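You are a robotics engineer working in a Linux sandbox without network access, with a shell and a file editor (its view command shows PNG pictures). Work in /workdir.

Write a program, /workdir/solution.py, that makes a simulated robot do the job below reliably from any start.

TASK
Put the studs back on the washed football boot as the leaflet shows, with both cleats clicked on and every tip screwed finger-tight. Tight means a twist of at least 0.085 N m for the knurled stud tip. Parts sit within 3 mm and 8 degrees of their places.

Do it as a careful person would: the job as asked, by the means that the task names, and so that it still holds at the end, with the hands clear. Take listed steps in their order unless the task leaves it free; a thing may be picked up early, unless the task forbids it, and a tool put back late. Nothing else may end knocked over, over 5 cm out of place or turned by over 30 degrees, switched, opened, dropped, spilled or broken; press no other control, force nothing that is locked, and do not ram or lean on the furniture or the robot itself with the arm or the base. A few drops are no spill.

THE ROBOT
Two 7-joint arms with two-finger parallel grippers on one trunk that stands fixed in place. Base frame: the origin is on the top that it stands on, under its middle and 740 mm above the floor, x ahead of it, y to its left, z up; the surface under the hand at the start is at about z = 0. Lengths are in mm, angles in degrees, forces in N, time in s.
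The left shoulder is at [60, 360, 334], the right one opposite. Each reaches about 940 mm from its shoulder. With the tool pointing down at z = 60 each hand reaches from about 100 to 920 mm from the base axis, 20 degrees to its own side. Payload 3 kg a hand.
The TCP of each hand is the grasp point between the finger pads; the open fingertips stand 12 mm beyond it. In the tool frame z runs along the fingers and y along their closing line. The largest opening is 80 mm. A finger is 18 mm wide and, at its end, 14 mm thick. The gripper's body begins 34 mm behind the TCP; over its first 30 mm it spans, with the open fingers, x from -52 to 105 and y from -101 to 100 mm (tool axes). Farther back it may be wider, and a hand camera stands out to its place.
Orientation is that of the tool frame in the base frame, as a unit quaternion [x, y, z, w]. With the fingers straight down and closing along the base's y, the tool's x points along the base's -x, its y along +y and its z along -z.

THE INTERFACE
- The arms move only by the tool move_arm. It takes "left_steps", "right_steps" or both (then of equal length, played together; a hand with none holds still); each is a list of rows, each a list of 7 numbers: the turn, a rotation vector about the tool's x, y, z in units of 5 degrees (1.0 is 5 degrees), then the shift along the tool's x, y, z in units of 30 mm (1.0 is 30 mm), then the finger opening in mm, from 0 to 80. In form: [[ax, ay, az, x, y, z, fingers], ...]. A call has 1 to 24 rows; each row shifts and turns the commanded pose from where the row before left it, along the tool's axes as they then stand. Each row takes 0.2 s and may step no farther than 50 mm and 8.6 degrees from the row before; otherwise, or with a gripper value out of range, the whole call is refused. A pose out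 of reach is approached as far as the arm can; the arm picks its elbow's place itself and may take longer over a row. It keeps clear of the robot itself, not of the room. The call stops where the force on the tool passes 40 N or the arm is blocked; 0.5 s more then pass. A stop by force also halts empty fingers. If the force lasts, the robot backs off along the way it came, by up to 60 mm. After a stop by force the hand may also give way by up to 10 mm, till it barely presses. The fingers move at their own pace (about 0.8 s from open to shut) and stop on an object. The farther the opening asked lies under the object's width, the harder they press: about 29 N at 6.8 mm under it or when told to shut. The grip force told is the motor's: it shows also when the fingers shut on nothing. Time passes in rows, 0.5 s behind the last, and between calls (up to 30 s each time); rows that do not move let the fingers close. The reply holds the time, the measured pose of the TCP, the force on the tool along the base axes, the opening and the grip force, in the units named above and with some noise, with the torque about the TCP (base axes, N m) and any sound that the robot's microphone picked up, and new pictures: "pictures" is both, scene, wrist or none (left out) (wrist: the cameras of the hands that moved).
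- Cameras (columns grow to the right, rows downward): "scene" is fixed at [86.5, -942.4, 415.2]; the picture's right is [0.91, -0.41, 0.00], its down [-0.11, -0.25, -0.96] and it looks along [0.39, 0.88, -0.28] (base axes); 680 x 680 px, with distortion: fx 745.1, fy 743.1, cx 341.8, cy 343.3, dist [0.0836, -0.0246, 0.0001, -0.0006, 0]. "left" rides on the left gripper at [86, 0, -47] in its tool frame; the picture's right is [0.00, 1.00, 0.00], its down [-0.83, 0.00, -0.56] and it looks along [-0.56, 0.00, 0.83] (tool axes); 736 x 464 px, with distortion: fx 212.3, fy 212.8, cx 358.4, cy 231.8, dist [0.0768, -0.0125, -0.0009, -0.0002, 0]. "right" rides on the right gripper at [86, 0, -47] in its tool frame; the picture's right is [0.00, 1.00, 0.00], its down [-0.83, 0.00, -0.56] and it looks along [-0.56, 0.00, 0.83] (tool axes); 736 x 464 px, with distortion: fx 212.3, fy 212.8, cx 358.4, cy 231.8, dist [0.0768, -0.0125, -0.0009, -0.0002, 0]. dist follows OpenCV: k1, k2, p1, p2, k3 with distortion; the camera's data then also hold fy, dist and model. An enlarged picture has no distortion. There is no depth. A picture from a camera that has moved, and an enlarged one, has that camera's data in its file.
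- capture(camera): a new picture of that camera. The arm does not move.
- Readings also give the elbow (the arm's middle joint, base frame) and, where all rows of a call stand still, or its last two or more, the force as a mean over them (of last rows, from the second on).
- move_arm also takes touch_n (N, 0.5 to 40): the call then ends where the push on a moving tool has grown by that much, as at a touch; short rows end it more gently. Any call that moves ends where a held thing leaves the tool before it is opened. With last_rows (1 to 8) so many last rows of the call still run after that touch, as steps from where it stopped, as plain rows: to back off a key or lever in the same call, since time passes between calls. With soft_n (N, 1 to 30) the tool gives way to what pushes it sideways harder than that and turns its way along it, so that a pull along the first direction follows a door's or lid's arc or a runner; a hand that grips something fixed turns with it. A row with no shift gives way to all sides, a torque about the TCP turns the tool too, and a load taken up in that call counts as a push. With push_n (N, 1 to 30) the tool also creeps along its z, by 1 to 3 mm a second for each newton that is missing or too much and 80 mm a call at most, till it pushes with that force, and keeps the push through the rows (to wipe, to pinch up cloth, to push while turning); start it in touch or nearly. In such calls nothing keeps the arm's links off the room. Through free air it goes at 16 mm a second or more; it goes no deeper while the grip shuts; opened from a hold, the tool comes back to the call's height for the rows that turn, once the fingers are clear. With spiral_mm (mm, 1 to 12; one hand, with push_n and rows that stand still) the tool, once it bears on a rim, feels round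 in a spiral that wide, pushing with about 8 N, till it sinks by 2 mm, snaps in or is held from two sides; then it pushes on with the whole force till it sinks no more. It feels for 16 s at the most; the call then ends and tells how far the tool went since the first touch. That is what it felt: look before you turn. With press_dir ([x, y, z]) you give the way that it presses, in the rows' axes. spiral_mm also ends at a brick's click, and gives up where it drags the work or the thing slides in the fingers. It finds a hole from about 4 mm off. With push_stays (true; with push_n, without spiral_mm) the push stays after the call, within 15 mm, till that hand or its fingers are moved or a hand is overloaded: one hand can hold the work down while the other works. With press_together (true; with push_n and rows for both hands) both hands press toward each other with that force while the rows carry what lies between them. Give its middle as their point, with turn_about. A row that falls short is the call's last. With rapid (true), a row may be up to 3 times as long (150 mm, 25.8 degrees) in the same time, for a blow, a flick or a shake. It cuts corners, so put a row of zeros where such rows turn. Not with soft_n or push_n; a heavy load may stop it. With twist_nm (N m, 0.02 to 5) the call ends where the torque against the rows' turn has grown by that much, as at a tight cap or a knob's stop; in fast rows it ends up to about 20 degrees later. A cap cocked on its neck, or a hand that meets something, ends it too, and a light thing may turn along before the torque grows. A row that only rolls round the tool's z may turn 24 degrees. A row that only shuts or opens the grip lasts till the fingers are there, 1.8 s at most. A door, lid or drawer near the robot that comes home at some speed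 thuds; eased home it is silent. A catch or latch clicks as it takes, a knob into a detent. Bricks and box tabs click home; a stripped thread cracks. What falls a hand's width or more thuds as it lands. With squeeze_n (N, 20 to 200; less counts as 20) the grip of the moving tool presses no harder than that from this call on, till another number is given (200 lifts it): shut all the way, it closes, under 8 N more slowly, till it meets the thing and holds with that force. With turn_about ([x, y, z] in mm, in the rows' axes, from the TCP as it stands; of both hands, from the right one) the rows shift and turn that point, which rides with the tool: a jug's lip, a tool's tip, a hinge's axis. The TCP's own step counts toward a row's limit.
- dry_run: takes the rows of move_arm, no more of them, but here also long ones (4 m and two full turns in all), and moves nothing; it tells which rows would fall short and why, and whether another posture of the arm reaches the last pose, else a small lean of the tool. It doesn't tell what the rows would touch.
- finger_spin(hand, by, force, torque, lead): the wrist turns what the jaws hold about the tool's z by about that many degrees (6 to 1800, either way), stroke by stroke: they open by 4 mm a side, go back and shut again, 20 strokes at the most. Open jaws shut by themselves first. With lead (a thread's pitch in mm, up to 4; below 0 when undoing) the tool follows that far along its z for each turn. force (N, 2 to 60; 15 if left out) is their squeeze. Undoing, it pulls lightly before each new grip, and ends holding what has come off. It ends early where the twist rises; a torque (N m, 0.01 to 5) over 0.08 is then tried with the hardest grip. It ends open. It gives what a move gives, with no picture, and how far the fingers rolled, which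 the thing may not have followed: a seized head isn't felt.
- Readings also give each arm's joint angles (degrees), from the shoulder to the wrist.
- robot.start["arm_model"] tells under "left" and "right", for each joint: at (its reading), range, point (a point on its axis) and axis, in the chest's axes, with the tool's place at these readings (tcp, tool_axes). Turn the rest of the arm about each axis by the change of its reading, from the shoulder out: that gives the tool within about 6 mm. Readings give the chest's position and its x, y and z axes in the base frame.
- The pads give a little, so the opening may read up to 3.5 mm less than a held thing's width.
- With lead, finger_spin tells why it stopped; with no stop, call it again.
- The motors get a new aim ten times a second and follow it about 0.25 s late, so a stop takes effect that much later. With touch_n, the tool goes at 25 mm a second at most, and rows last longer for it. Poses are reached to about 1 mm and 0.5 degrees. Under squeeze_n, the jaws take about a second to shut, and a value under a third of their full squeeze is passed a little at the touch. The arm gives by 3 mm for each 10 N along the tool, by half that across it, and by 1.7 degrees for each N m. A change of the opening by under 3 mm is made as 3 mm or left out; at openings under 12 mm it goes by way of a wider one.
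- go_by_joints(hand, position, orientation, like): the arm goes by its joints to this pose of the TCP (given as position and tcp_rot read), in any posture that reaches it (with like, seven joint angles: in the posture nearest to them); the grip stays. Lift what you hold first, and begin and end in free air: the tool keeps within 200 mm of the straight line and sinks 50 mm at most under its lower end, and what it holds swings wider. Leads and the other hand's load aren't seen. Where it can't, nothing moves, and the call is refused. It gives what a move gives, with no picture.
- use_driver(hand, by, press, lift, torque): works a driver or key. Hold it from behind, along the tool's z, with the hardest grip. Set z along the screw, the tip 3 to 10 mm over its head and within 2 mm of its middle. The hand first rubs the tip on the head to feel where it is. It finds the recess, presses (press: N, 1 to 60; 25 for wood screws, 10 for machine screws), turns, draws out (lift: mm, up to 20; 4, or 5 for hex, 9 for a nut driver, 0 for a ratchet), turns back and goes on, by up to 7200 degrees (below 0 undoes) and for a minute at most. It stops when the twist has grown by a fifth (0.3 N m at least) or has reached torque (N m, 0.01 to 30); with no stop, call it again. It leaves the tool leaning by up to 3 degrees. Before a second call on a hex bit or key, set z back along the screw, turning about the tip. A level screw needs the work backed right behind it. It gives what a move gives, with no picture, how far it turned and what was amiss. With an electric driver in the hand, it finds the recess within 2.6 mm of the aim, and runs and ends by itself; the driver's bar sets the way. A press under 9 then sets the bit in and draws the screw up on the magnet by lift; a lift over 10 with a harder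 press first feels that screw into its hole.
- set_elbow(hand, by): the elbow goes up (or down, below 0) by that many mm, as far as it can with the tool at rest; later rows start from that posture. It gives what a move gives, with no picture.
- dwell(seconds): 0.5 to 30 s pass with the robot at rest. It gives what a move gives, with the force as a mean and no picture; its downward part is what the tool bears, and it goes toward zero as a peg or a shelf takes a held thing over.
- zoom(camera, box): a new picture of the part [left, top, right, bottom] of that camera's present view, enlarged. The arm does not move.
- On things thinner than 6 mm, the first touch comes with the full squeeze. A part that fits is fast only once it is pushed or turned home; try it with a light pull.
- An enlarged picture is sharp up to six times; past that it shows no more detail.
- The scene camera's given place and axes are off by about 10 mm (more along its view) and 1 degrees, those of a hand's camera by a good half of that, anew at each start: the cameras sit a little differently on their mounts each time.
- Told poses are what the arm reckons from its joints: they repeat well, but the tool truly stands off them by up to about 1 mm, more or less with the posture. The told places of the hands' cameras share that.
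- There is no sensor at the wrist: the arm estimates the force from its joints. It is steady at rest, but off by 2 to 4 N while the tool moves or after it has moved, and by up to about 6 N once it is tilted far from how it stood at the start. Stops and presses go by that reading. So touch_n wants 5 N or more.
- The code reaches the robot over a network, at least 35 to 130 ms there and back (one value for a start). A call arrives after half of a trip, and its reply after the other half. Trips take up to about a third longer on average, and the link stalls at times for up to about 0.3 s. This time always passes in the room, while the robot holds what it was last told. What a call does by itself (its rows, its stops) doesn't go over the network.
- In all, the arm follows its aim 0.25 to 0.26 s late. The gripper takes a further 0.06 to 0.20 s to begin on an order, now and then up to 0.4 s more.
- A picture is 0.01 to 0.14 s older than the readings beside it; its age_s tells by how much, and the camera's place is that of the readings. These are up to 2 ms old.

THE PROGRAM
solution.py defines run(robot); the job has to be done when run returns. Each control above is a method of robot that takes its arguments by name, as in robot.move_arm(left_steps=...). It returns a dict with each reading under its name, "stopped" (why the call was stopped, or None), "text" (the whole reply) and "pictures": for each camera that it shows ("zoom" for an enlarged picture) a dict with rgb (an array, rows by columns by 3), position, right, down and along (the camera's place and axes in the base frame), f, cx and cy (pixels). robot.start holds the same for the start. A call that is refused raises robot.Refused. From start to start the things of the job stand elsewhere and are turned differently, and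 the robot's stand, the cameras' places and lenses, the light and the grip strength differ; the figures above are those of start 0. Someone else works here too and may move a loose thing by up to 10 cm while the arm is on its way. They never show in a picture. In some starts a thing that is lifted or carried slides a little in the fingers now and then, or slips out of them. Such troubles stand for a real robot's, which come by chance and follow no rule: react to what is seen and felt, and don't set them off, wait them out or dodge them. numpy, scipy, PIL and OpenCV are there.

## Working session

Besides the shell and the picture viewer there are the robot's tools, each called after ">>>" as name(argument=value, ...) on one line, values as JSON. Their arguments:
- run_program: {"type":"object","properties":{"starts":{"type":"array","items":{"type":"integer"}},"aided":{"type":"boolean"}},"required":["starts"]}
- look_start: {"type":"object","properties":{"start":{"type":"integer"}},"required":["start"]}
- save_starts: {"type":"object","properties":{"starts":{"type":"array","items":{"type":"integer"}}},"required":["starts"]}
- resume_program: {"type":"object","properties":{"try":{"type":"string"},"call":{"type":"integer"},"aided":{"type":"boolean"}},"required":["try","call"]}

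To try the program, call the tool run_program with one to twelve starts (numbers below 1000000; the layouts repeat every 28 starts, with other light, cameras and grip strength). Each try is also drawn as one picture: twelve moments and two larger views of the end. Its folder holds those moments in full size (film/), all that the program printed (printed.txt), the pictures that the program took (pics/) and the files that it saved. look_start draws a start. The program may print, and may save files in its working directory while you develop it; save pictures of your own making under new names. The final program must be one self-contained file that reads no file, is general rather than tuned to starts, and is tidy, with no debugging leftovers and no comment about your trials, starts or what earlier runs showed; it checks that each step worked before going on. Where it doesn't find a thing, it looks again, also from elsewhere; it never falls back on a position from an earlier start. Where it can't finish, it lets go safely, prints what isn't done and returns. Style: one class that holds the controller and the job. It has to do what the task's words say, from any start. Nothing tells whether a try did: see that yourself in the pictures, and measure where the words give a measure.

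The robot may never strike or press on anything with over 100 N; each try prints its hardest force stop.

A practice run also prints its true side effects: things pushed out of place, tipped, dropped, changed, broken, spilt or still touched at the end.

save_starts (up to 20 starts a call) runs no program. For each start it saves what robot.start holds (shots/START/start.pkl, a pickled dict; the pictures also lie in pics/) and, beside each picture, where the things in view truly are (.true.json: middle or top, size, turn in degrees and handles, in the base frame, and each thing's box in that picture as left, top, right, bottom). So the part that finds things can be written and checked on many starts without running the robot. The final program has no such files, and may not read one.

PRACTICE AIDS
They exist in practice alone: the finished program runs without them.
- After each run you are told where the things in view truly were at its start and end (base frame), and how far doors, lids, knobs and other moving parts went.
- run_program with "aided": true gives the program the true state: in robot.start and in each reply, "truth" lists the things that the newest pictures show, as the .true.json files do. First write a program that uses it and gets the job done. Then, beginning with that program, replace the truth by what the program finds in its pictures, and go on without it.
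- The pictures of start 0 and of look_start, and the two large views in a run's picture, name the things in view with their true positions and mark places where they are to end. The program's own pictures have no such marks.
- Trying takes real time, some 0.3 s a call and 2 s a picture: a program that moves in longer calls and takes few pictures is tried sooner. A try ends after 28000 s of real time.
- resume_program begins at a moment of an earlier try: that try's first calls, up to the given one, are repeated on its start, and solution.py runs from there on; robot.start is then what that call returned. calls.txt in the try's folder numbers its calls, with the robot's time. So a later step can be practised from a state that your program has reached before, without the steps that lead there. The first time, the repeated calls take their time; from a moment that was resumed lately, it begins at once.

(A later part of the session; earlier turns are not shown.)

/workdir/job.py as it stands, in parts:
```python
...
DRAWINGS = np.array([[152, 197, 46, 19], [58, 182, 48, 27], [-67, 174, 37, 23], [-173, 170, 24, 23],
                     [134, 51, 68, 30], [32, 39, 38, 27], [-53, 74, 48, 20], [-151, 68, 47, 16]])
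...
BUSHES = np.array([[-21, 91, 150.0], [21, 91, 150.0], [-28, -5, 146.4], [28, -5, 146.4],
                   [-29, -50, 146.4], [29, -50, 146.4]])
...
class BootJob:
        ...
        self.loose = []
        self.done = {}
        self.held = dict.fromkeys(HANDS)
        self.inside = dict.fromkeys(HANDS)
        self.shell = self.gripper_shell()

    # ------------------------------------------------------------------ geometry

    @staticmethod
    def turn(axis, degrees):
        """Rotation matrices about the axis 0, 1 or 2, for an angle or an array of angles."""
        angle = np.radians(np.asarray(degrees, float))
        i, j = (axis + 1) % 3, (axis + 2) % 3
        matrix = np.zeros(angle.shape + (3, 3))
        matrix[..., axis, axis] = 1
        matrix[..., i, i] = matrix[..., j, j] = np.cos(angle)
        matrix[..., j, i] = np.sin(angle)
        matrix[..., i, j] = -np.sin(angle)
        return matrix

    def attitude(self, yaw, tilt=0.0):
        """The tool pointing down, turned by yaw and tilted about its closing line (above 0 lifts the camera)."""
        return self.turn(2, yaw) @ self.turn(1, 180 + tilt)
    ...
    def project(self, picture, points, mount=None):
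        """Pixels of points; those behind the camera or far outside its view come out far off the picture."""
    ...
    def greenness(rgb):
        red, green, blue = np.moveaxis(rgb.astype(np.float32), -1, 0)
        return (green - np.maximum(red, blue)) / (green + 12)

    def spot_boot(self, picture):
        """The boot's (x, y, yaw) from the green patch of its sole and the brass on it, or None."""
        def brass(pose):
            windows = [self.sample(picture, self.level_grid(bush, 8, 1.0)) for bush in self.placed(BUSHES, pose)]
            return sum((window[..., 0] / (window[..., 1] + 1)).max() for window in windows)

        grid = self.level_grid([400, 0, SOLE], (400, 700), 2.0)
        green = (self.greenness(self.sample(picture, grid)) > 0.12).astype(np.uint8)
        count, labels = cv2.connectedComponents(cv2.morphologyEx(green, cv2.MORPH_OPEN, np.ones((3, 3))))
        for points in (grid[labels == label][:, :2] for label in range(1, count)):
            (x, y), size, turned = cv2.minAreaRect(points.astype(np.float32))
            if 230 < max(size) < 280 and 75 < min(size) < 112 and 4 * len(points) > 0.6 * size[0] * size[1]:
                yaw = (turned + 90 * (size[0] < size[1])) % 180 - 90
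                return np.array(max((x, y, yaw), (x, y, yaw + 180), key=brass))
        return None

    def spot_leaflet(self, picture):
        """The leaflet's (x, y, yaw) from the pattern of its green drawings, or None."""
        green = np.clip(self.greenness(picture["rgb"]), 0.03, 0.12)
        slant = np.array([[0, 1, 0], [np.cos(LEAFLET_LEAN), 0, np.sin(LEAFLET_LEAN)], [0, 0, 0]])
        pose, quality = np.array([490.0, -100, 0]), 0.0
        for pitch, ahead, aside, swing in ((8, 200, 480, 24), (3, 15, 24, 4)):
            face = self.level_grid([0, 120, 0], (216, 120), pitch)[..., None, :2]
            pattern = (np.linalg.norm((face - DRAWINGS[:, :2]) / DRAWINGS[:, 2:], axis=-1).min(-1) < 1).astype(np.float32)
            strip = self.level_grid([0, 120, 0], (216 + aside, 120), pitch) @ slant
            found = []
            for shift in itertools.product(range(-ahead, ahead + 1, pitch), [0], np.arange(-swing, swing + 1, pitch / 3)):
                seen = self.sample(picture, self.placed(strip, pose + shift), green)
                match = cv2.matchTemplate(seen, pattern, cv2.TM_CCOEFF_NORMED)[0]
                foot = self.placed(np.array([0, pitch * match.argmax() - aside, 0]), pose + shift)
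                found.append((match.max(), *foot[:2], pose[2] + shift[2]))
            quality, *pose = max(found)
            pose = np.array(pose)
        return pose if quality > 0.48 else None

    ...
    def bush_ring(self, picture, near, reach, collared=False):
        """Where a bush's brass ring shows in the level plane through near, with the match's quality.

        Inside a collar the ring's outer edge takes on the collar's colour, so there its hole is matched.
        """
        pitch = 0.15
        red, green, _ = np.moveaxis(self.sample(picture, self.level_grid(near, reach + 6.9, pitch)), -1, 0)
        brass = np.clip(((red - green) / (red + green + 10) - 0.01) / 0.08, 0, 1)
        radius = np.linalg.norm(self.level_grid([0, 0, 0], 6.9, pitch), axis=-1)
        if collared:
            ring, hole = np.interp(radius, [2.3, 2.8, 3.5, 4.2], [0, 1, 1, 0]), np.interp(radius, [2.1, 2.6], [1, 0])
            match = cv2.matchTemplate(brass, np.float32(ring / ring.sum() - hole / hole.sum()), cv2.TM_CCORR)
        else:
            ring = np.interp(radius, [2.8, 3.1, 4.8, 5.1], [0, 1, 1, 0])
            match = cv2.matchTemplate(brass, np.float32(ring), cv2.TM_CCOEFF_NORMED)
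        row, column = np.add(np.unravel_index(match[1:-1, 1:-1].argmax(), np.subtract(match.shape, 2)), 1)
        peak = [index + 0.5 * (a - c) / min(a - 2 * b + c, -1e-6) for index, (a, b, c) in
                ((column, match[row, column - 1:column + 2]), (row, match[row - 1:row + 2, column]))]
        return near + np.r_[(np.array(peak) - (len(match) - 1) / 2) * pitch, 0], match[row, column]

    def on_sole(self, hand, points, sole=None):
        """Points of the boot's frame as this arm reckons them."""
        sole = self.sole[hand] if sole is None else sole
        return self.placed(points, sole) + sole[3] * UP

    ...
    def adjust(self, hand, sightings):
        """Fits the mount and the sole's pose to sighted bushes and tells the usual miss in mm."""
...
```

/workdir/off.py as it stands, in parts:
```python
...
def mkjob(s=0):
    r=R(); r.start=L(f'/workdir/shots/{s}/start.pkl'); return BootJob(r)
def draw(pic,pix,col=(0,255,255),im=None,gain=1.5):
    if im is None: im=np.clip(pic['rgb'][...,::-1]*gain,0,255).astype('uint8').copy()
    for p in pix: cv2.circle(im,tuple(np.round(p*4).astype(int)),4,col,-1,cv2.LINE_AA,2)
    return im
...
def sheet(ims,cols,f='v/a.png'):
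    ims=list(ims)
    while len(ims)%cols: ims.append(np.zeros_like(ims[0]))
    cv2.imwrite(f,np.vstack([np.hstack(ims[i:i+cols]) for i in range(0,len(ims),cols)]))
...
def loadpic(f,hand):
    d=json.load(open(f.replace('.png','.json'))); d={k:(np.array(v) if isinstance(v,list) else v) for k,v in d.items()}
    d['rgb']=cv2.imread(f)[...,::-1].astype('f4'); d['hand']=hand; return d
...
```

```bash
cd /workdir && sed -n 1090,1400p job.py; cat dbg.py; cat mk.sh; cat off.py
```

```text
        for tilt, spot in itertools.product(tilts, self.free_spots(spare)):
            plans = []
            for yaw in range(0, 360, 30):
                axes = self.attitude(yaw, tilt)
                part = self.resting(held["kind"], spot, axes @ held["axis"])
                place = part["at"] - axes @ held["at"]
                place[2] = max(place[2], self.ground(spot) + self.pad_depth(axes) + 0.6)
                plan = self.access(hand, place, axes, SHAPES[held["kind"]]["width"] + 10, spare)
                if plan:
                    rests = min(SHAPES[held["kind"]]["tilts"], key=lambda tilt: abs(tilt - self.tilt_of(part)))
                    axis = self.turn(2, np.degrees(np.arctan2(*part["axis"][1::-1]))) @ self.turn(1, rests) @ UP
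                    plans.append({**plan, "part": {**self.resting(held["kind"], spot, axis), "merit": 2.0}})
            yield from sorted(plans, key=lambda plan: plan["cost"])[:1 if upright else 3]

    def plan_release(self, hand, held, hands, upright, spare=None):
        """A plan to set a held part down so that it is a step nearer to a straight grip by one of the hands, or None."""
        if upright and not -50 < self.lean_of(held) < 60:
            return None
        for plan in itertools.islice(self.releases(hand, held, upright, spare), 30):
            part = plan["part"]
            if upright and self.grips(part, hands, [0]) or not upright and (self.tilt_of(part) > 90 or any(
                    self.plan_release(grip["hand"], grip["held"], HANDS, True, spare)
                    for grip in self.grips(part, HANDS, TILTS[-2:]))):
                return plan
        return None

    def plan_fetch(self, parts, hands):
        """The plan for a straight grip on one of the parts, else for a grip that leads to one, else None."""
        for part in parts:
            plans = self.grips(part, hands, [0]) if self.tilt_of(part) == 0 else []
            if plans:
                return plans[0]
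        for part in parts:
            plans = self.grips(part, HANDS, TILTS)
            for upright, plan in itertools.product((True, False), plans):
                takers = HANDS if self.tilt_of(part) else hands
                if self.plan_release(plan["hand"], plan["held"], takers, upright, part["at"]):
                    return plan
        return None

    def choose(self, kind, hands):
        """The plan for the next grip on a part of this kind; it looks further afield if none is listed."""
        for lookouts in [[], *LOOKOUTS]:
            if len(lookouts):
                self.survey(self.boot[:2] + lookouts)
            plan = self.plan_fetch([part for part in self.loose if part["kind"] == kind], hands)
            if plan:
                return plan
        raise Trouble(f"no {NAMES[kind]} is to be found within reach")

    def pick(self, plan):
        """Grips a part after a close look. Tells the plan as it went, or None if the look showed something else."""
        hand, listed = plan["hand"], plan["part"]
        self.fingers(hand, plan["opening"])
        self.enter(plan)
        part = self.examine(hand, listed)
        if part and part["kind"] == listed["kind"] and part["axis"] @ listed["axis"] > 0.96:
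            swing = np.angle(complex(*part["axis"][:2]) * complex(*listed["axis"][:2]).conjugate(), deg=True)
            plan = self.plan_grip(hand, part, plan["yaw"] + swing * bool(self.tilt_of(part) % 180), plan["tilt"])
        else:
            plan = None
        if plan is None:
            self.leave(hand)
            if part is None:
                self.survey([listed["at"]])
            return None
        self.inside[hand] = plan
        self.settle(hand, plan["places"][1], plan["axes"])
        self.feel_down(hand, plan["places"][0][2])
        if self.pose(hand)[0][2] > plan["places"][0][2] + 1.5:
            raise Trouble(f"the fingers met something beside the {NAMES[part['kind']]}")
        if abs(self.fingers(hand, 0) - SHAPES[part["kind"]]["width"] - 0.3) > 1.8:
            self.fingers(hand, plan["opening"])
            raise Trouble(f"the fingers missed the {NAMES[part['kind']]}")
        self.loose = [known for known in self.loose if known is not part]
        held = self.in_tool(part, *self.pose(hand))
        self.held[hand] = {**held, "at": held["at"] * [1, 0, 1]}
        self.leave(hand)
        return plan

    def check_grip(self, hand):
        """Looks at the part in the fingers and notes how it sits there."""
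        place, axes = self.pose(hand)
        if self.state[f"{hand}_width"] < 5:
            raise Trouble(f"the {NAMES[self.held[hand]['kind']]} has slipped out")
        part = self.in_room(self.held[hand], place, axes)
        jaws = place, axes, self.state[f"{hand}_width"]
        picture = self.cut_out(self.zoom(hand, part["at"], 14), part["at"], 18, 9)
        guesses = [{**part, "axis": Rotation.from_rotvec(swing * axes[:, 1], degrees=True).apply(part["axis"])}
                   for swing in (0, -10, 10, -20, 20, -35, 35)]
        guesses = self.search(picture, guesses, 6, jaws, axes[:, :2].T * [[1], [0.15]])
        part = max((self.refine(picture, guess, (axes * [3, 0.6, 0.3]).T, axes[:, 1], jaws) for guess in guesses[:3]),
                   key=lambda fitted: fitted["fit"])
        self.held[hand] = self.in_tool(part, place, axes)
        return self.held[hand]

    def put_aside(self, hand, hands):
        """Sets the held part down where it can be gripped better."""
        held = self.check_grip(hand)
        plan = (self.plan_release(hand, held, hands, True) or self.plan_release(hand, held, HANDS, True)
                or self.plan_release(hand, held, HANDS, False) or next(self.releases(hand, held, False), None))
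        if plan is None:
            raise Trouble(f"there is no room to set the {NAMES[held['kind']]} down")
        self.enter(plan)
        self.glide(hand, plan["places"][1], plan["axes"])
        self.feel_down(hand, plan["places"][0][2] - 1.5)
        self.fingers(hand, plan["opening"])
        self.held[hand] = None
        self.loose.insert(0, plan["part"])
        self.leave(hand)

    def fetch(self, kind, hands):
        """Gets a part of this kind upright into one of the hands, and tells which."""
        for _ in range(12):
            plan = self.pick(self.choose(kind, hands))
            if plan and plan["straight"] and plan["hand"] in hands:
                return plan["hand"]
            if plan:
                self.put_aside(plan["hand"], hands)
        raise Trouble(f"no {NAMES[kind]} could be gripped upright")

    # ------------------------------------------------------------------ the work on the sole

    def plan_seat(self, hand, kind, seat):
        """The plan to come straight down on a seat, for a tip with room to roll the wrist, or None."""
        places = self.on_sole(hand, seat) + np.outer([12, 20, 30, 42, 58, 72], UP)
        inward = self.unit(self.placed(np.array([0, -20, 0]), self.boot) - places[0] * [1, 1, 0])
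        plans = []
        for yaw in range(0, 360, 20):
            plan = self.reach(hand, places, self.attitude(yaw))
            if plan is None:
                continue
            rolled = np.tile(self.follow(hand, plan["door"], [(place, plan["axes"]) for place in places[::-1]])[-1], (9, 1))
            if kind == "tip":
                rolled[:, 6] = np.linspace(*STROKE[hand], 9)
            _, _, tcp, axes = self.links(hand, rolled)
            if self.arm_clearance(hand, rolled, PARKED).min() > 8 and self.hand_clearance(tcp + 25 * UP, axes[6], 24).min() > 20:
                awkward = abs(plan["door"][6] - STROKE[hand][0]) / 50 if kind == "tip" else -0.5 * inward @ plan["axes"][:, 0]
                plans.append({**plan, "cost": plan["cost"] + awkward})
        return self.cheapest(plans)

    def sight_seat(self, hand, seat):
        """Finds the boot anew by the open bushes nearest to a seat, and tells where the seat is."""
        bushes = sorted((bush for bush in BUSHES if self.done.get(tuple(bush)) != "tip"),
                        key=lambda bush: np.linalg.norm(bush - seat))
        bushes = np.array(bushes[:1 if (bushes[0] == seat).all() else 4])
        picture = self.zoom(hand, self.on_sole(hand, bushes), 20)
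        rings = [(bush, *self.bush_ring(picture, self.on_sole(hand, bush), 9, tuple(bush) in self.done)) for bush in bushes]
        pairs = np.array([(self.on_sole(hand, bush), ring) for bush, ring, quality in rings if quality > 0.5])
        if len(pairs) < (len(bushes) + 1) // 2:
            raise Trouble("the bushes are not where they were")
        expected, seen = (pairs @ [1, 1j, 0]).T
        spin = np.exp(1j * np.angle(np.vdot(expected - expected.mean(), seen) + 1))
        for sole in [self.boot, *self.sole.values()]:
            middle = (complex(*sole[:2]) - expected.mean()) * spin + seen.mean()
            sole[:3] = middle.real, middle.imag, sole[2] + np.angle(spin, deg=True)
        return self.on_sole(hand, seat)

    def foot_level(self, hand):
        """The height of the held part's foot in the boot's frame."""
        return self.underside(self.in_room(self.held[hand], *self.pose(hand))) - self.sole[hand][3]

    def offer(self, hand, seat):
        """Lowers the held part onto a seat till it touches, and tells how far its foot is under the seat's top."""
        plan, kind = self.inside[hand], self.held[hand]["kind"]
        held = self.check_grip(hand)
        if held["fit"] < 0.3 or abs(held["at"][0]) > 1.8 or abs(self.lean_of(held)) > 6:
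            raise Trouble(f"the {NAMES[kind]} has shifted in the fingers")
        self.held[hand] = held = {**held, "at": held["at"] * [0.6, 0, 1], "axis": -UP}
        top = seat[2] + (0 if kind == "cleat" else RIM)
        place = self.sight_seat(hand, seat) - plan["axes"] @ held["at"]
        place[2] = self.pose(hand)[0][2] - self.foot_level(hand) + top
        self.settle(hand, place + (7 if kind == "tip" else 4) * UP, plan["axes"])
        self.feel_down(hand, place[2] - 10)
        return top - self.foot_level(hand)

    def press(self, hand, force, **options):
        """Pushes along the tool with a steady force, and tells whether something snapped."""
        reply = self.call("move_arm", **{f"{hand}_steps": [[0.0] * 6 + [self.opening[hand]]] * 6}, push_n=force, **options)
        return "snap" in reply["text"] or "click" in reply["text"]

    def let_go(self, hand):
        """Opens the fingers around a part on the sole."""
        self.ease(hand)
        self.fingers(hand, SHAPES[self.held[hand]["kind"]]["width"] + 7)
        self.held[hand] = None

    def click_on(self, hand, seat):
        """Puts the held cleat on its peg and presses till it snaps."""
        if self.offer(hand, seat) < 1.5:
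            self.press(hand, 8, spiral_mm=3)
        if seat[2] - self.foot_level(hand) < 1.5:
            raise Trouble("the cleat did not find its peg")
        if not any(self.press(hand, force) for force in (10, 14, 18, 22, 26, 31)):
            raise Trouble("the cleat did not click")
        self.let_go(hand)

    def slip_on(self, hand, seat):
        """Slips the held collar over its bush."""
        if self.offer(hand, seat) < 2:
            self.press(hand, 8, spiral_mm=3)
        if seat[2] + RIM - self.foot_level(hand) < 2:
            raise Trouble("the collar did not go over its bush")
        self.let_go(hand)

    def roll(self, hand, to, lead):
        """Rolls the wrist's last joint to an angle, while the tool follows a thread of this pitch."""
        angle = (to - self.joints(hand)[6]) * MIRROR[hand][6]
        count = int(abs(angle) / 23) + 1
        row = [0, 0, angle / count / 5, 0, 0, lead * angle / count / 360 / 30, self.opening[hand]]
        self.call("move_arm", **{f"{hand}_steps": [row] * count})
        return angle

    def screw_in(self, hand, seat):
        """Starts the held tip in its bush, runs it down and tightens it."""
        if abs(self.offer(hand, seat)) > 2:
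            raise Trouble("the tip did not come to its bush")
        start, end = STROKE[hand]
        middle = self.pose(hand)[0]
        self.glide(hand, middle - 1.0 * UP)
        turned = self.roll(hand, end, PITCH)
        self.held[hand] = None
        while turned < 900:
            self.fingers(hand, 19)
            self.roll(hand, start, 0)
            self.settle(hand, middle - PITCH * turned / 360 * UP)
            self.fingers(hand, 0)
            turned += self.roll(hand, end, PITCH)
        self.fingers(hand, 19)
        self.roll(hand, start + 0.2 * (end - start), 0)
        self.settle(hand, middle - (PITCH * turned / 360 - 0.5) * UP)
        for _ in range(4):
            if self.call("finger_spin", hand=hand, by=360, force=60, torque=TIGHT, lead=PITCH)["stopped"]:
                break
        self.opening[hand] = 21.0

    def top_level(self, hand, seat):
        """Feels with shut fingertips for the top of what is on a seat."""
        place = self.pose(hand)[0]
        self.glide(hand, np.r_[place[:2], seat[2] + 24 + FINGERTIP])
        self.fingers(hand, 0)
        self.feel_down(hand, seat[2] + FINGERTIP)
        return self.pose(hand)[0][2] - FINGERTIP - self.sole[hand][3]

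    def mount_part(self, kind, seat):
        """Puts one part on its seat."""
        plans = {hand: self.plan_seat(hand, kind, seat) for hand in self.sole}
        hands = [hand for hand, plan in plans.items() if plan]
        hand = self.fetch(kind, hands)
        self.enter(plans[hand])
        {"cleat": self.click_on, "tip": self.screw_in}.get(kind, self.slip_on)(hand, seat)
        self.top_level(hand, seat)
        self.leave(hand)
        self.done[tuple(seat)] = kind

    def recover(self):
        """Gets both hands out and empty after a step that did not work."""
        for hand in HANDS:
            self.leave(hand)
            if self.held[hand] and self.state[f"{hand}_width"] > 5:
                self.put_aside(hand, HANDS)
            elif self.held[hand]:
                self.held[hand] = None
                self.survey([self.pose(hand)[0]])

    def run(self):
        for hand in HANDS:
            self.get_bearings(hand)
        self.survey(self.boot[:2] + LOOKOUTS[0])
        for kind, seat in STEPS:
            for _ in range(4):
                try:
                    self.mount_part(kind, seat)
                    break
                except Trouble as trouble:
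                    print(trouble)
                    self.recover()
            else:
                return
        for hand in HANDS:
            self.park(hand)


def run(robot):
    BootJob(robot).run()

# ---- development only ----
import pickle, time, traceback, functools
np.set_printoptions(suppress=True, precision=1, linewidth=200)
def short(v):
        if 'door' in v: return f"<{v['hand'][0]} y{v.get('yaw', 0):.0f} t{v.get('tilt', 0)} c{v['cost']:.1f} {short(v['part']) if 'part' in v else ''}>"
        if 'kind' in v: return f"({v['kind']} {v['at']} {np.round(v['axis'], 2).tolist() if abs(v['axis'][2]) < .9995 else ''} {v.get('fit', v.get('merit', 0)):.2f})"
        if 'clock' in v: return str(v['stopped'])
        return str({k: short(x) for k, x in v.items()})
    if isinstance(v, (float, np.floating)): return f'{v:.1f}'
    if isinstance(v, (list, tuple)): return ' '.join(map(short, v))
    return str(v)
LOG = open('log.txt', 'w', buffering=1)
class Dev(BootJob):
    depth = 0
    def log(self, *a): print(f"{self.state['clock']:.0f}", ' ' * self.depth, *a, file=LOG)
    def call(self, control, **kw):
        r = super().call(control, **kw); self.ncall = getattr(self, 'ncall', 0) + 1
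        heard = [l for l in r['text'].split('\n') if l.startswith('heard')]
        if heard or r['stopped'] and 'as much as was asked' not in r['stopped'] or control == 'finger_spin' or 'spiral_mm' in kw:
            self.log('!', control, heard, str(r['stopped'])[:110], r.get('fingers rolled', ''), [l[:200] for l in r['text'].split('\n') if 'spiral_mm' in kw and not l.startswith(('left', 'right', 'chest', 'clock', 'truth'))])
        return r
    def photograph(self, hand, box=None):
        p = super().photograph(hand, box); self.last = p; return p
    def tiles(self, spot):
        r = super().tiles(spot)
        if r and 'truth' in self.robot.start:
            self.T = getattr(self, 'T', {})
            for t in self.robot.start['truth'] + self.robot.capture(camera=r[0]['hand'])['truth']: self.T[t['name'], tuple(t['centre'])] = t
        return r
    def choose(self, kind, hands):
        if not self.done and not hasattr(self, 'first'):
            self.first = 1; pickle.dump({**self.snapshot(), 'truth': list(getattr(self, 'T', {}).values())}, open('s00.pkl', 'wb'))
        return super().choose(kind, hands)
    def keep(self, name, **kw):
        self.nkeep = getattr(self, 'nkeep', 0) + 1
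        pickle.dump({**self.last, 'rgb': self.last['rgb'].astype('f2'), **kw}, open(f'k{self.nkeep:03d}_{name}.pkl', 'wb'))
    def snapshot(self):
        return {k: getattr(self, k) for k in ('opening', 'mount', 'lens', 'tint', 'sole', 'boot', 'leaflet', 'boards', 'loose', 'done', 'held', 'inside')}
def traced(name, extra=None):
    def method(self, *a, **kw):
        self.depth += 1; t0 = time.process_time()
        try: r = getattr(BootJob, name)(self, *a, **kw)
        except Exception as e:
            self.depth -= 1; self.log(name, 'RAISED', repr(e)[:150]); raise
        self.depth -= 1; dt = time.process_time() - t0
        self.log(name, short([x for x in a if not isinstance(x, dict)])[:60], '->', short(r), extra(self, a, r) if extra else '', f'cpu{dt:.0f}' if dt > 5 else '')
        return r
    setattr(Dev, name, method)
def hs(j, a, r):
    h = a[0]; return f"p{np.array(j.state[h + '_position'])} F{np.array(j.state[h + '_ft_force'])} w{j.state[h + '_width']} g{j.state[h + '_grasp_force']}"
def kept(name):
    def f(j, a, r):
        j.keep(name, result=r, args=a, mount=j.mount, pose=j.pose(a[0]), width=j.state[a[0] + '_width'], boards=j.boards, sole=j.sole); return f"k{j.nkeep} w{j.state[a[0] + '_width']}"
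    return f
traced('get_bearings', lambda j, a, r: f"mount{np.round(j.mount[a[0]], 2).tolist()} sole{j.sole[a[0]]} leaf{j.leaflet}")
traced('survey', lambda j, a, r: f"{short(j.boards)} " + ' '.join(f"{p['kind'][0]}{p['at'][:2].round().astype(int)}{p['merit']:.1f}" for p in j.loose))
for n in ('plan_fetch', 'put_aside', 'recover', 'top_level'): traced(n)
for n in ('examine', 'check_grip', 'sight_seat'): traced(n, kept(n))
for n in ('offer', 'press', 'screw_in'): traced(n, hs)
def snap(j, a, r):
    pickle.dump(j.snapshot(), open(f"s{sum(1 + (k == 'tip') for k in j.done.values()):02d}.pkl", 'wb')); return f"DONE boot{j.boot}"
traced('mount_part', snap)
def run(robot):
    j = Dev(robot)
    try: j.run()
    except Exception: traceback.print_exc(limit=-3)
    print('clock', j.state['clock'], 'done', sum(1 + (k == 'tip') for k in j.done.values()))
#!/bin/bash
cat job.py dbg.py $1 > solution.py
import pickle, cv2, numpy as np, importlib, glob, time
from job import *
np.set_printoptions(suppress=True, precision=2, linewidth=160)
L=lambda f:pickle.load(open(f,'rb'))
class R: Refused=RuntimeError
def mkjob(s=0):
    r=R(); r.start=L(f'/workdir/shots/{s}/start.pkl'); return BootJob(r)
def draw(pic,pix,col=(0,255,255),im=None,gain=1.5):
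    if im is None: im=np.clip(pic['rgb'][...,::-1]*gain,0,255).astype('uint8').copy()
    for p in pix: cv2.circle(im,tuple(np.round(p*4).astype(int)),4,col,-1,cv2.LINE_AA,2)
    return im
def crop(im,c,h=150,size=300):
    M=np.array([[size/2/h,0,size/2-c[0]*size/2/h],[0,size/2/h,size/2-c[1]*size/2/h]]); return cv2.warpAffine(im,M,(size,size))
def sheet(ims,cols,f='v/a.png'):
    ims=list(ims)
    while len(ims)%cols: ims.append(np.zeros_like(ims[0]))
    cv2.imwrite(f,np.vstack([np.hstack(ims[i:i+cols]) for i in range(0,len(ims),cols)]))
import json, os
def loadpic(f,hand):
    d=json.load(open(f.replace('.png','.json'))); d={k:(np.array(v) if isinstance(v,list) else v) for k,v in d.items()}
    d['rgb']=cv2.imread(f)[...,::-1].astype('f4'); d['hand']=hand; return d
def load22(s,run='022'):
    d=L(f'/workdir/runs/{run}_start{s}/survey.pkl'); r=R(); r.start=d['start']; j=BootJob(r)
    for k in ('boot','leaflet','sole','mount','tint','boards'): setattr(j,k,d[k])
    for p in d['tiles']+[c[1] for c in d['close']]: p['rgb']=p['rgb'].astype('f4')
    return j,d
```

```bash
cd /workdir && ls runs/025_start11 runs/025_start11/pics | head -120; cat runs/025_start11/log.txt; cat runs/025_start11/calls.txt | cut -c1-160 | tail -60
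```

```text
runs/025_start11:
calls.txt
film
film.png
log.txt
pics
printed.txt
solution.py

runs/025_start11/pics:
000_left.json
000_left.png
000_right.json
000_right.png
000_scene.json
000_scene.png
005_left.json
005_left.png
006_zoom.json
006_zoom.png
007_zoom.json
007_zoom.png
010_zoom.json
010_zoom.png
011_zoom.json
011_zoom.png
015_zoom.json
015_zoom.png
016_zoom.json
016_zoom.png
019_zoom.json
019_zoom.png
020_zoom.json
020_zoom.png
025_zoom.json
025_zoom.png
026_zoom.json
026_zoom.png
034_right.json
034_right.png
035_zoom.json
035_zoom.png
036_zoom.json
036_zoom.png
040_zoom.json
040_zoom.png
041_zoom.json
041_zoom.png
044_zoom.json
044_zoom.png
045_zoom.json
045_zoom.png
049_zoom.json
049_zoom.png
050_zoom.json
050_zoom.png
055_zoom.json
055_zoom.png
056_zoom.json
056_zoom.png
059_zoom.json
059_zoom.png
060_zoom.json
060_zoom.png
064_zoom.json
064_zoom.png
065_zoom.json
065_zoom.png
070_zoom.json
070_zoom.png
071_zoom.json
071_zoom.png
22  get_bearings left -> None mount[0.06, -0.33, -1.43, 0.02, 0.7, -0.05] sole[289.5 -48.    0.    0.4] leaf[ 446.9 -385.2   -7. ] 
62  get_bearings RAISED Trouble('the right camera does not make out the bushes')
2 4.7 s go_by_joints
3 5.7 s dwell
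4 5.8 s capture
5 7.0 s zoom
6 7.1 s zoom
7 8.6 s go_by_joints
8 9.7 s dwell
9 9.7 s zoom
10 9.8 s zoom
11 11.4 s go_by_joints
12 12.5 s dwell
13 12.5 s zoom
14 12.6 s zoom
15 15.1 s go_by_joints
16 16.1 s dwell
17 16.2 s zoom
18 16.2 s zoom
19 18.9 s go_by_joints
20 21.2 s go_by_joints
21 22.3 s dwell
22 22.3 s zoom
23 22.4 s zoom
24 26.4 s go_by_joints
25 29.2 s go_by_joints
26 32.0 s go_by_joints
27 33.9 s go_by_joints
28 35.0 s dwell
29 35.0 s capture
30 35.3 s zoom
31 35.4 s zoom
32 37.0 s go_by_joints
33 38.0 s dwell
34 38.0 s zoom
35 38.1 s zoom
36 40.4 s go_by_joints
37 41.5 s dwell
38 41.5 s zoom
39 41.6 s zoom
40 43.3 s go_by_joints
41 44.3 s dwell
42 44.4 s zoom
43 44.4 s zoom
44 46.9 s go_by_joints
45 49.3 s go_by_joints
46 50.4 s dwell
47 50.4 s zoom
48 50.5 s zoom
49 52.0 s go_by_joints
50 53.0 s dwell
51 53.0 s zoom
52 53.1 s zoom
53 55.1 s go_by_joints
54 56.1 s dwell
55 56.1 s zoom
56 56.2 s zoom
57 58.6 s go_by_joints
58 60.8 s go_by_joints
59 61.8 s dwell
60 61.9 s zoom
61 62.0 s zoom
```

```bash
cd /workdir && cat > t18.py <<'E'
from off import *
j=mkjob(11)
D='runs/025_start11/pics/'
p=loadpic(D+'034_right.png','right')
j.boot=np.array([289.5,-48,.4])
print(j.spot_boot(p))
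j.boot=j.spot_boot(p)
j.sole['right']=np.r_[j.boot,0]
S=[]
ims=[]
for f,g in (('035',BUSHES[:2]),('036',BUSHES[2:])):
    p=loadpic(D+f+'_zoom.png','right')
    im=None
    for b in g:
        near=j.on_sole('right',b)
        ring,q=j.bush_ring(p,near,14); print(b,near,ring,q)
        im=draw(p,[j.project(p,ring)],im=im); im=draw(p,[j.project(p,near)],(0,0,255),im=im)
        if q>.55: S.append((p,b,j.project(p,ring),0))
    ims.append(im)
print(j.adjust('right',S),j.mount,j.sole)
sheet(ims,2)
E
python t18.py
```

```text
[294. -50.   0.]
[-21.  91. 150.] [273.  41. 150.] [273.29  37.71 150.  ] 0.6582854
[ 21.  91. 150.] [315.  41. 150.] [323.77  48.64 150.  ] 1.0
[-28.   -5.  146.4] [266.  -55.  146.4] [266.59 -55.67 146.4 ] 0.659377
[ 28.   -5.  146.4] [322.  -55.  146.4] [326.8 -44.5 146.4] 1.0
[-29.  -50.  146.4] [ 265.  -100.   146.4] [265.65 -99.67 146.4 ] 0.662074
[ 29.  -50.  146.4] [ 323.  -100.   146.4] [322.31 -99.67 146.4 ] 0.7063464
0.3206187875231477 {'left': array([0., 0., 0., 0., 0., 0.]), 'right': array([-0.  ,  0.16, -0.44,  3.73,  0.06,  0.02])} {'right': array([274.32, -58.39,   0.71,  -0.  ])}
```

View /workdir/v/a.png

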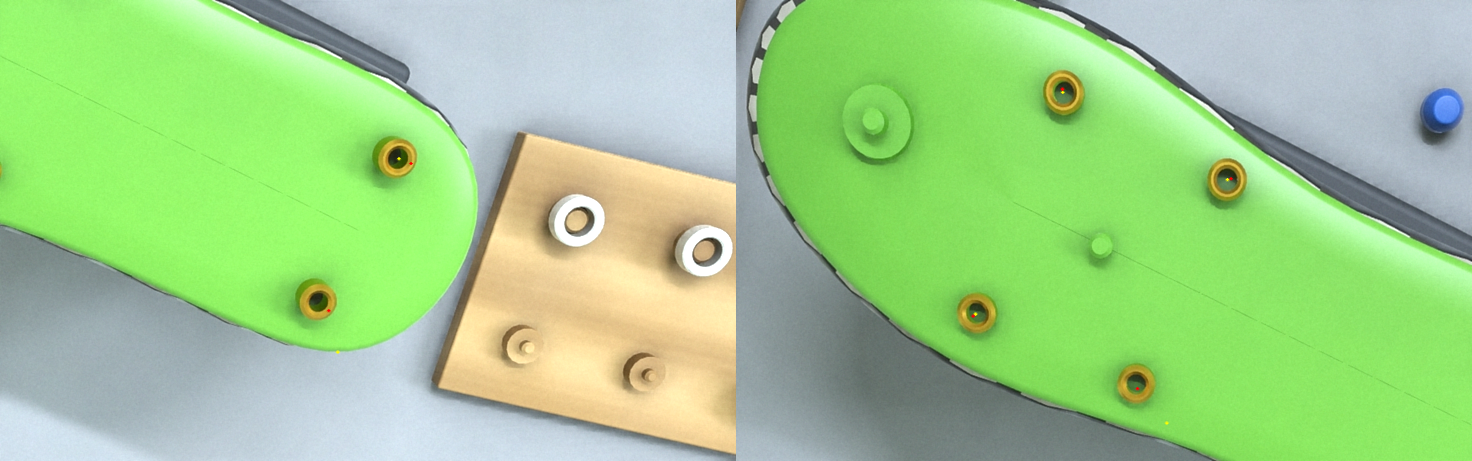

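```bash
cd /workdir && python - <<'E'
s=open('job.py').read()
s=s.replace('''    def spot_boot(self, picture):''','''    @staticmethod
    def likeness(image, pattern):
        """Normalised correlation with an image of values from 0 to 1. A faint weave makes blank areas score 0."""
        weave = 0.02 * (np.indices(image.shape).sum(0) % 2)
        return cv2.matchTemplate(np.float32(image + weave), np.float32(pattern), cv2.TM_CCOEFF_NORMED)

    def spot_boot(self, picture):''')
s=s.replace('''green = np.clip(self.greenness(picture["rgb"]), 0.03, 0.12)''','''green = np.clip((self.greenness(picture["rgb"]) - 0.03) / 0.09, 0, 1)''')
s=s.replace('''            pattern = (np.linalg.norm((face - DRAWINGS[:, :2]) / DRAWINGS[:, 2:], axis=-1).min(-1) < 1).astype(np.float32)''','''            pattern = np.linalg.norm((face - DRAWINGS[:, :2]) / DRAWINGS[:, 2:], axis=-1).min(-1) < 1''')
s=s.replace('''match = cv2.matchTemplate(seen, pattern, cv2.TM_CCOEFF_NORMED)[0]''','''match = self.likeness(seen, pattern)[0]''')
s=s.replace('''            ring = np.interp(radius, [2.8, 3.1, 4.8, 5.1], [0, 1, 1, 0])
            match = cv2.matchTemplate(brass, np.float32(ring), cv2.TM_CCOEFF_NORMED)''','''            match = self.likeness(brass, np.interp(radius, [2.8, 3.1, 4.8, 5.1], [0, 1, 1, 0]))''')
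open('job.py','w').write(s)
E
python t18.py; ./mk.sh
```

```text
[294. -50.   0.]
[-21.  91. 150.] [273.  41. 150.] [273.29  37.7  150.  ] 0.65800893
[ 21.  91. 150.] [315.  41. 150.] [314.16  37.62 150.  ] 0.68594325
[-28.   -5.  146.4] [266.  -55.  146.4] [266.59 -55.67 146.4 ] 0.6590121
[ 28.   -5.  146.4] [322.  -55.  146.4] [321.39 -55.88 146.4 ] 0.654299
[-29.  -50.  146.4] [ 265.  -100.   146.4] [265.65 -99.67 146.4 ] 0.6617413
[ 29.  -50.  146.4] [ 323.  -100.   146.4] [322.31 -99.67 146.4 ] 0.7058692
0.023104234544868582 {'left': array([0., 0., 0., 0., 0., 0.]), 'right': array([-0.  ,  2.59, -7.67, -0.22,  0.5 ,  0.18])} {'right': array([294.1 , -47.33,   0.05,  -0.07])}
```

>>> run_program(starts=[11,6,10], aided=true)

```text
start 11: the program ran to its end; ended at 169 s after 141 calls; force stops 0; side effects: boot cleat1 is still touched; picture: runs/026_start11/film.png
truly, at the start (base frame, mm): orange stud collar middle [230.0, 299.0, 21.0], turned -78.0 degrees; orange stud collar middle [241.0, 250.0, 21.0], turned -78.0 degrees; white stud collar middle [251.0, 201.0, 20.0], turned -78.0 degrees; white stud collar middle [262.0, 152.0, 20.0], turned -78.0 degrees; white stud collar middle [279.0, 310.0, 20.0], turned -78.0 degrees; white stud collar middle [289.0, 261.0, 20.0], turned -78.0 degrees; blue cleat middle [208.0, 7.0, 7.0], turned 59.0 degrees; blue cleat middle [381.0, 240.0, 7.0], turned 0.0 degrees; knurled stud tip middle [250.0, -165.0, 7.0], turned -168.0 degrees; knurled stud tip middle [225.0, -136.0, 8.0], turned -6.0 degrees; knurled stud tip middle [255.0, -385.0, 8.0], turned 110.0 degrees; knurled stud tip middle [327.0, -396.0, 8.0], turned -86.0 degrees; knurled stud tip middle [270.0, -438.0, 8.0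], turned 73.0 degrees; knurled stud tip middle [400.0, -257.0, 8.0], turned 111.0 degrees; boot leaflet middle [542.0, -401.0, 133.0], turned -96.0 degrees; football boot middle [290.0, -50.0, 96.0], turned -90.0 degrees
truly, at the end (base frame, mm): orange stud collar middle [230.0, 299.0, 21.0], turned -78.0 degrees; orange stud collar middle [241.0, 250.0, 21.0], turned -78.0 degrees; white stud collar middle [251.0, 201.0, 20.0], turned -78.0 degrees; white stud collar middle [262.0, 152.0, 20.0], turned -78.0 degrees; white stud collar middle [279.0, 310.0, 20.0], turned -78.0 degrees; white stud collar middle [289.0, 261.0, 20.0], turned -78.0 degrees; blue cleat middle [208.0, 7.0, 7.0], turned 59.0 degrees; blue cleat middle [290.0, -76.0, 150.0], turned -38.0 degrees; knurled stud tip middle [250.0, -165.0, 7.0], turned -168.0 degrees; knurled stud tip middle [225.0, -136.0, 8.0], turned -6.0 degrees; knurled stud tip middle [255.0, -385.0, 8.0], turned 110.0 degrees; knurled stud tip middle [327.0, -396.0, 8.0], turned -86.0 degrees; knurled stud tip middle [270.0, -438.0, 8.0], turned 73.0 degrees; knurled stud tip middle [400.0, -257.0, 8.0], turned 111.0 degrees; football boot middle [290.0, -49.0, 96.0], turned -90.0 degrees; drilled block middle [320.0, -300.0, 9.0], turned -90.0 degrees
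  ret = umr_sum(arr, axis, dtype, out, keepdims, where=where)
the cleat has shifted in the fingers
Traceback (most recent call last):
  File "solution.py", line 364, in call
    self.state = getattr(self.robot, control)(**arguments)
                 ~~~~~~~~~~~~~~~~~~~~~~~~~~~~^^^^^^^^^^^^^
Refused: 31 is not a number from 1 to 30
clock 168.4 done 0

start 6: the program ran to its end; ended at 3399 s after 1442 calls; force stops 0; side effects: none; picture: runs/026_start6/film.png
truly, at the start (base frame, mm): orange stud collar middle [358.0, 67.0, 21.0], turned -89.0 degrees; orange stud collar middle [358.0, 17.0, 21.0], turned -89.0 degrees; white stud collar middle [359.0, -33.0, 20.0], turned -89.0 degrees; white stud collar middle [359.0, -83.0, 20.0], turned -89.0 degrees; white stud collar middle [408.0, 68.0, 20.0], turned -89.0 degrees; white stud collar middle [408.0, 18.0, 20.0], turned -89.0 degrees; blue cleat middle [148.0, 161.0, 7.0], turned 15.0 degrees; blue cleat middle [213.0, -45.0, 7.0], turned -55.0 degrees; knurled stud tip middle [184.0, -468.0, 8.0], turned 136.0 degrees; knurled stud tip middle [345.0, -579.0, 8.0], turned 52.0 degrees; knurled stud tip middle [329.0, -241.0, 8.0], turned 33.0 degrees; knurled stud tip middle [359.0, -443.0, 8.0], turned -141.0 degrees; knurled stud tip middle [306.0, -557.0, 8.0], turned 85.0 degrees; knurled stud tip middle [328.0, -176.0, 8.0], turned -109.0 degrees; football boot middle [240.0, -200.0, 96.0], turned -90.0 degrees; peg board middle [383.0, -8.0, 10.0], turned -89.0 degrees
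truly, at the end (base frame, mm): orange stud collar middle [265.0, -109.0, 149.0], turned 119.0 degrees; orange stud collar middle [224.0, -107.0, 149.0], turned -82.0 degrees; white stud collar middle [214.0, -203.0, 147.0], turned -116.0 degrees; white stud collar middle [269.0, -205.0, 147.0], turned 81.0 degrees; white stud collar middle [269.0, -250.0, 147.0], turned 55.0 degrees; white stud collar middle [210.0, -248.0, 147.0], turned -109.0 degrees; blue cleat middle [235.0, -289.0, 150.0], turned 17.0 degrees; blue cleat middle [240.0, -227.0, 150.0], turned -108.0 degrees; knurled stud tip middle [184.0, -468.0, 8.0], turned 136.0 degrees; knurled stud tip middle [224.0, -107.0, 156.0], turned -40.0 degrees; knurled stud tip middle [266.0, -109.0, 156.0], turned 87.0 degrees; knurled stud tip middle [359.0, -443.0, 8.0], turned -141.0 degrees; knurled stud tip middle [306.0, -557.0, 8.0], turned 85.0 degrees; knurled stud tip middle [200.0, 81.0, 8.0], turned 124.0 degrees; peg board middle [383.0, -8.0, 10.0], turned -89.0 degrees; football boot middle [241.0, -200.0, 96.0], turned -92.0 degrees
  ret = umr_sum(arr, axis, dtype, out, keepdims, where=where)
no tip could be gripped upright
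no tip could be gripped upright
no tip could be gripped upright
no tip could be gripped upright
clock 3399.0 done 10

start 10: the program ran to its end; ended at 924 s after 562 calls; force stops 0; side effects: boot collar2 is still touched; picture: runs/026_start10/film.png
truly, at the start (base frame, mm): orange stud collar middle [295.0, 537.0, 21.0], turned -90.0 degrees; orange stud collar middle [295.0, 487.0, 21.0], turned -90.0 degrees; white stud collar middle [296.0, 437.0, 20.0], turned -90.0 degrees; white stud collar middle [296.0, 387.0, 20.0], turned -90.0 degrees; white stud collar middle [345.0, 537.0, 20.0], turned -90.0 degrees; white stud collar middle [345.0, 487.0, 20.0], turned -90.0 degrees; blue cleat middle [411.0, 335.0, 7.0], turned -131.0 degrees; blue cleat middle [251.0, 513.0, 7.0], turned -58.0 degrees; knurled stud tip middle [369.0, 76.0, 8.0], turned -46.0 degrees; knurled stud tip middle [231.0, 213.0, 8.0], turned -11.0 degrees; knurled stud tip middle [264.0, -243.0, 8.0], turned -3.0 degrees; knurled stud tip middle [239.0, -128.0, 8.0], turned -88.0 degrees; knurled stud tip middle [315.0, -4.0, 8.0], turned 90.0 degrees; knurled stud tip middle [219.0, 84.0, 8.0], turned -89.0 degrees; boot leaflet middle [528.0, -95.0, 133.0], turned -86.0 degrees; football boot middle [290.0, 150.0, 96.0], turned -90.0 degrees
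truly, at the end (base frame, mm): orange stud collar middle [312.0, 240.0, 149.0], turned 99.0 degrees; orange stud collar middle [272.0, 240.0, 149.0], turned 102.0 degrees; white stud collar middle [295.0, 427.0, 69.0], turned -90.0 degrees; white stud collar middle [296.0, 387.0, 20.0], turned -90.0 degrees; white stud collar middle [345.0, 487.0, 20.0], turned -90.0 degrees; blue cleat middle [291.0, 121.0, 150.0], turned -71.0 degrees; blue cleat middle [288.0, 59.0, 150.0], turned 20.0 degrees; knurled stud tip middle [369.0, 76.0, 8.0], turned -46.0 degrees; knurled stud tip middle [231.0, 213.0, 8.0], turned -11.0 degrees; knurled stud tip middle [271.0, 240.0, 156.0], turned 28.0 degrees; knurled stud tip middle [215.0, -53.0, 8.0], turned 123.0 degrees; knurled stud tip middle [313.0, 240.0, 156.0], turned 162.0 degrees; knurled stud tip middle [219.0, 84.0, 8.0], turned -89.0 degrees; peg board middle [320.0, 462.0, 10.0], turned -90.0 degrees; football boot middle [291.0, 148.0, 96.0], turned -90.0 degrees
  ret = umr_sum(arr, axis, dtype, out, keepdims, where=where)
no free way for the right arm
Traceback (most recent call last):
  File "solution.py", line 995, in enter
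    self.travel(hand, plan["door"])
    ~~~~~~~~~~~^^^^^^^^^^^^^^^^^^^^
  File "solution.py", line 409, in travel
    for node in self.route(hand, goal):
                ~~~~~~~~~~^^^^^^^^^^^^
  File "solution.py", line 404, in route
    raise Trouble(f"no free way for the {hand} arm")
<run_path>.Trouble: no free way for the right arm

During handling of the above exception, another exception occurred:

Traceback (most recent call last):
  File "solution.py", line 995, in enter
    self.travel(hand, plan["door"])
    ~~~~~~~~~~~^^^^^^^^^^^^^^^^^^^^
  File "solution.py", line 409, in travel
    for node in self.route(hand, goal):
                ~~~~~~~~~~^^^^^^^^^^^^
  File "solution.py", line 404, in route
    raise Trouble(f"no free way for the {hand} arm")
<run_path>.Trouble: no free way for the right arm
clock 922.6 done 7
```

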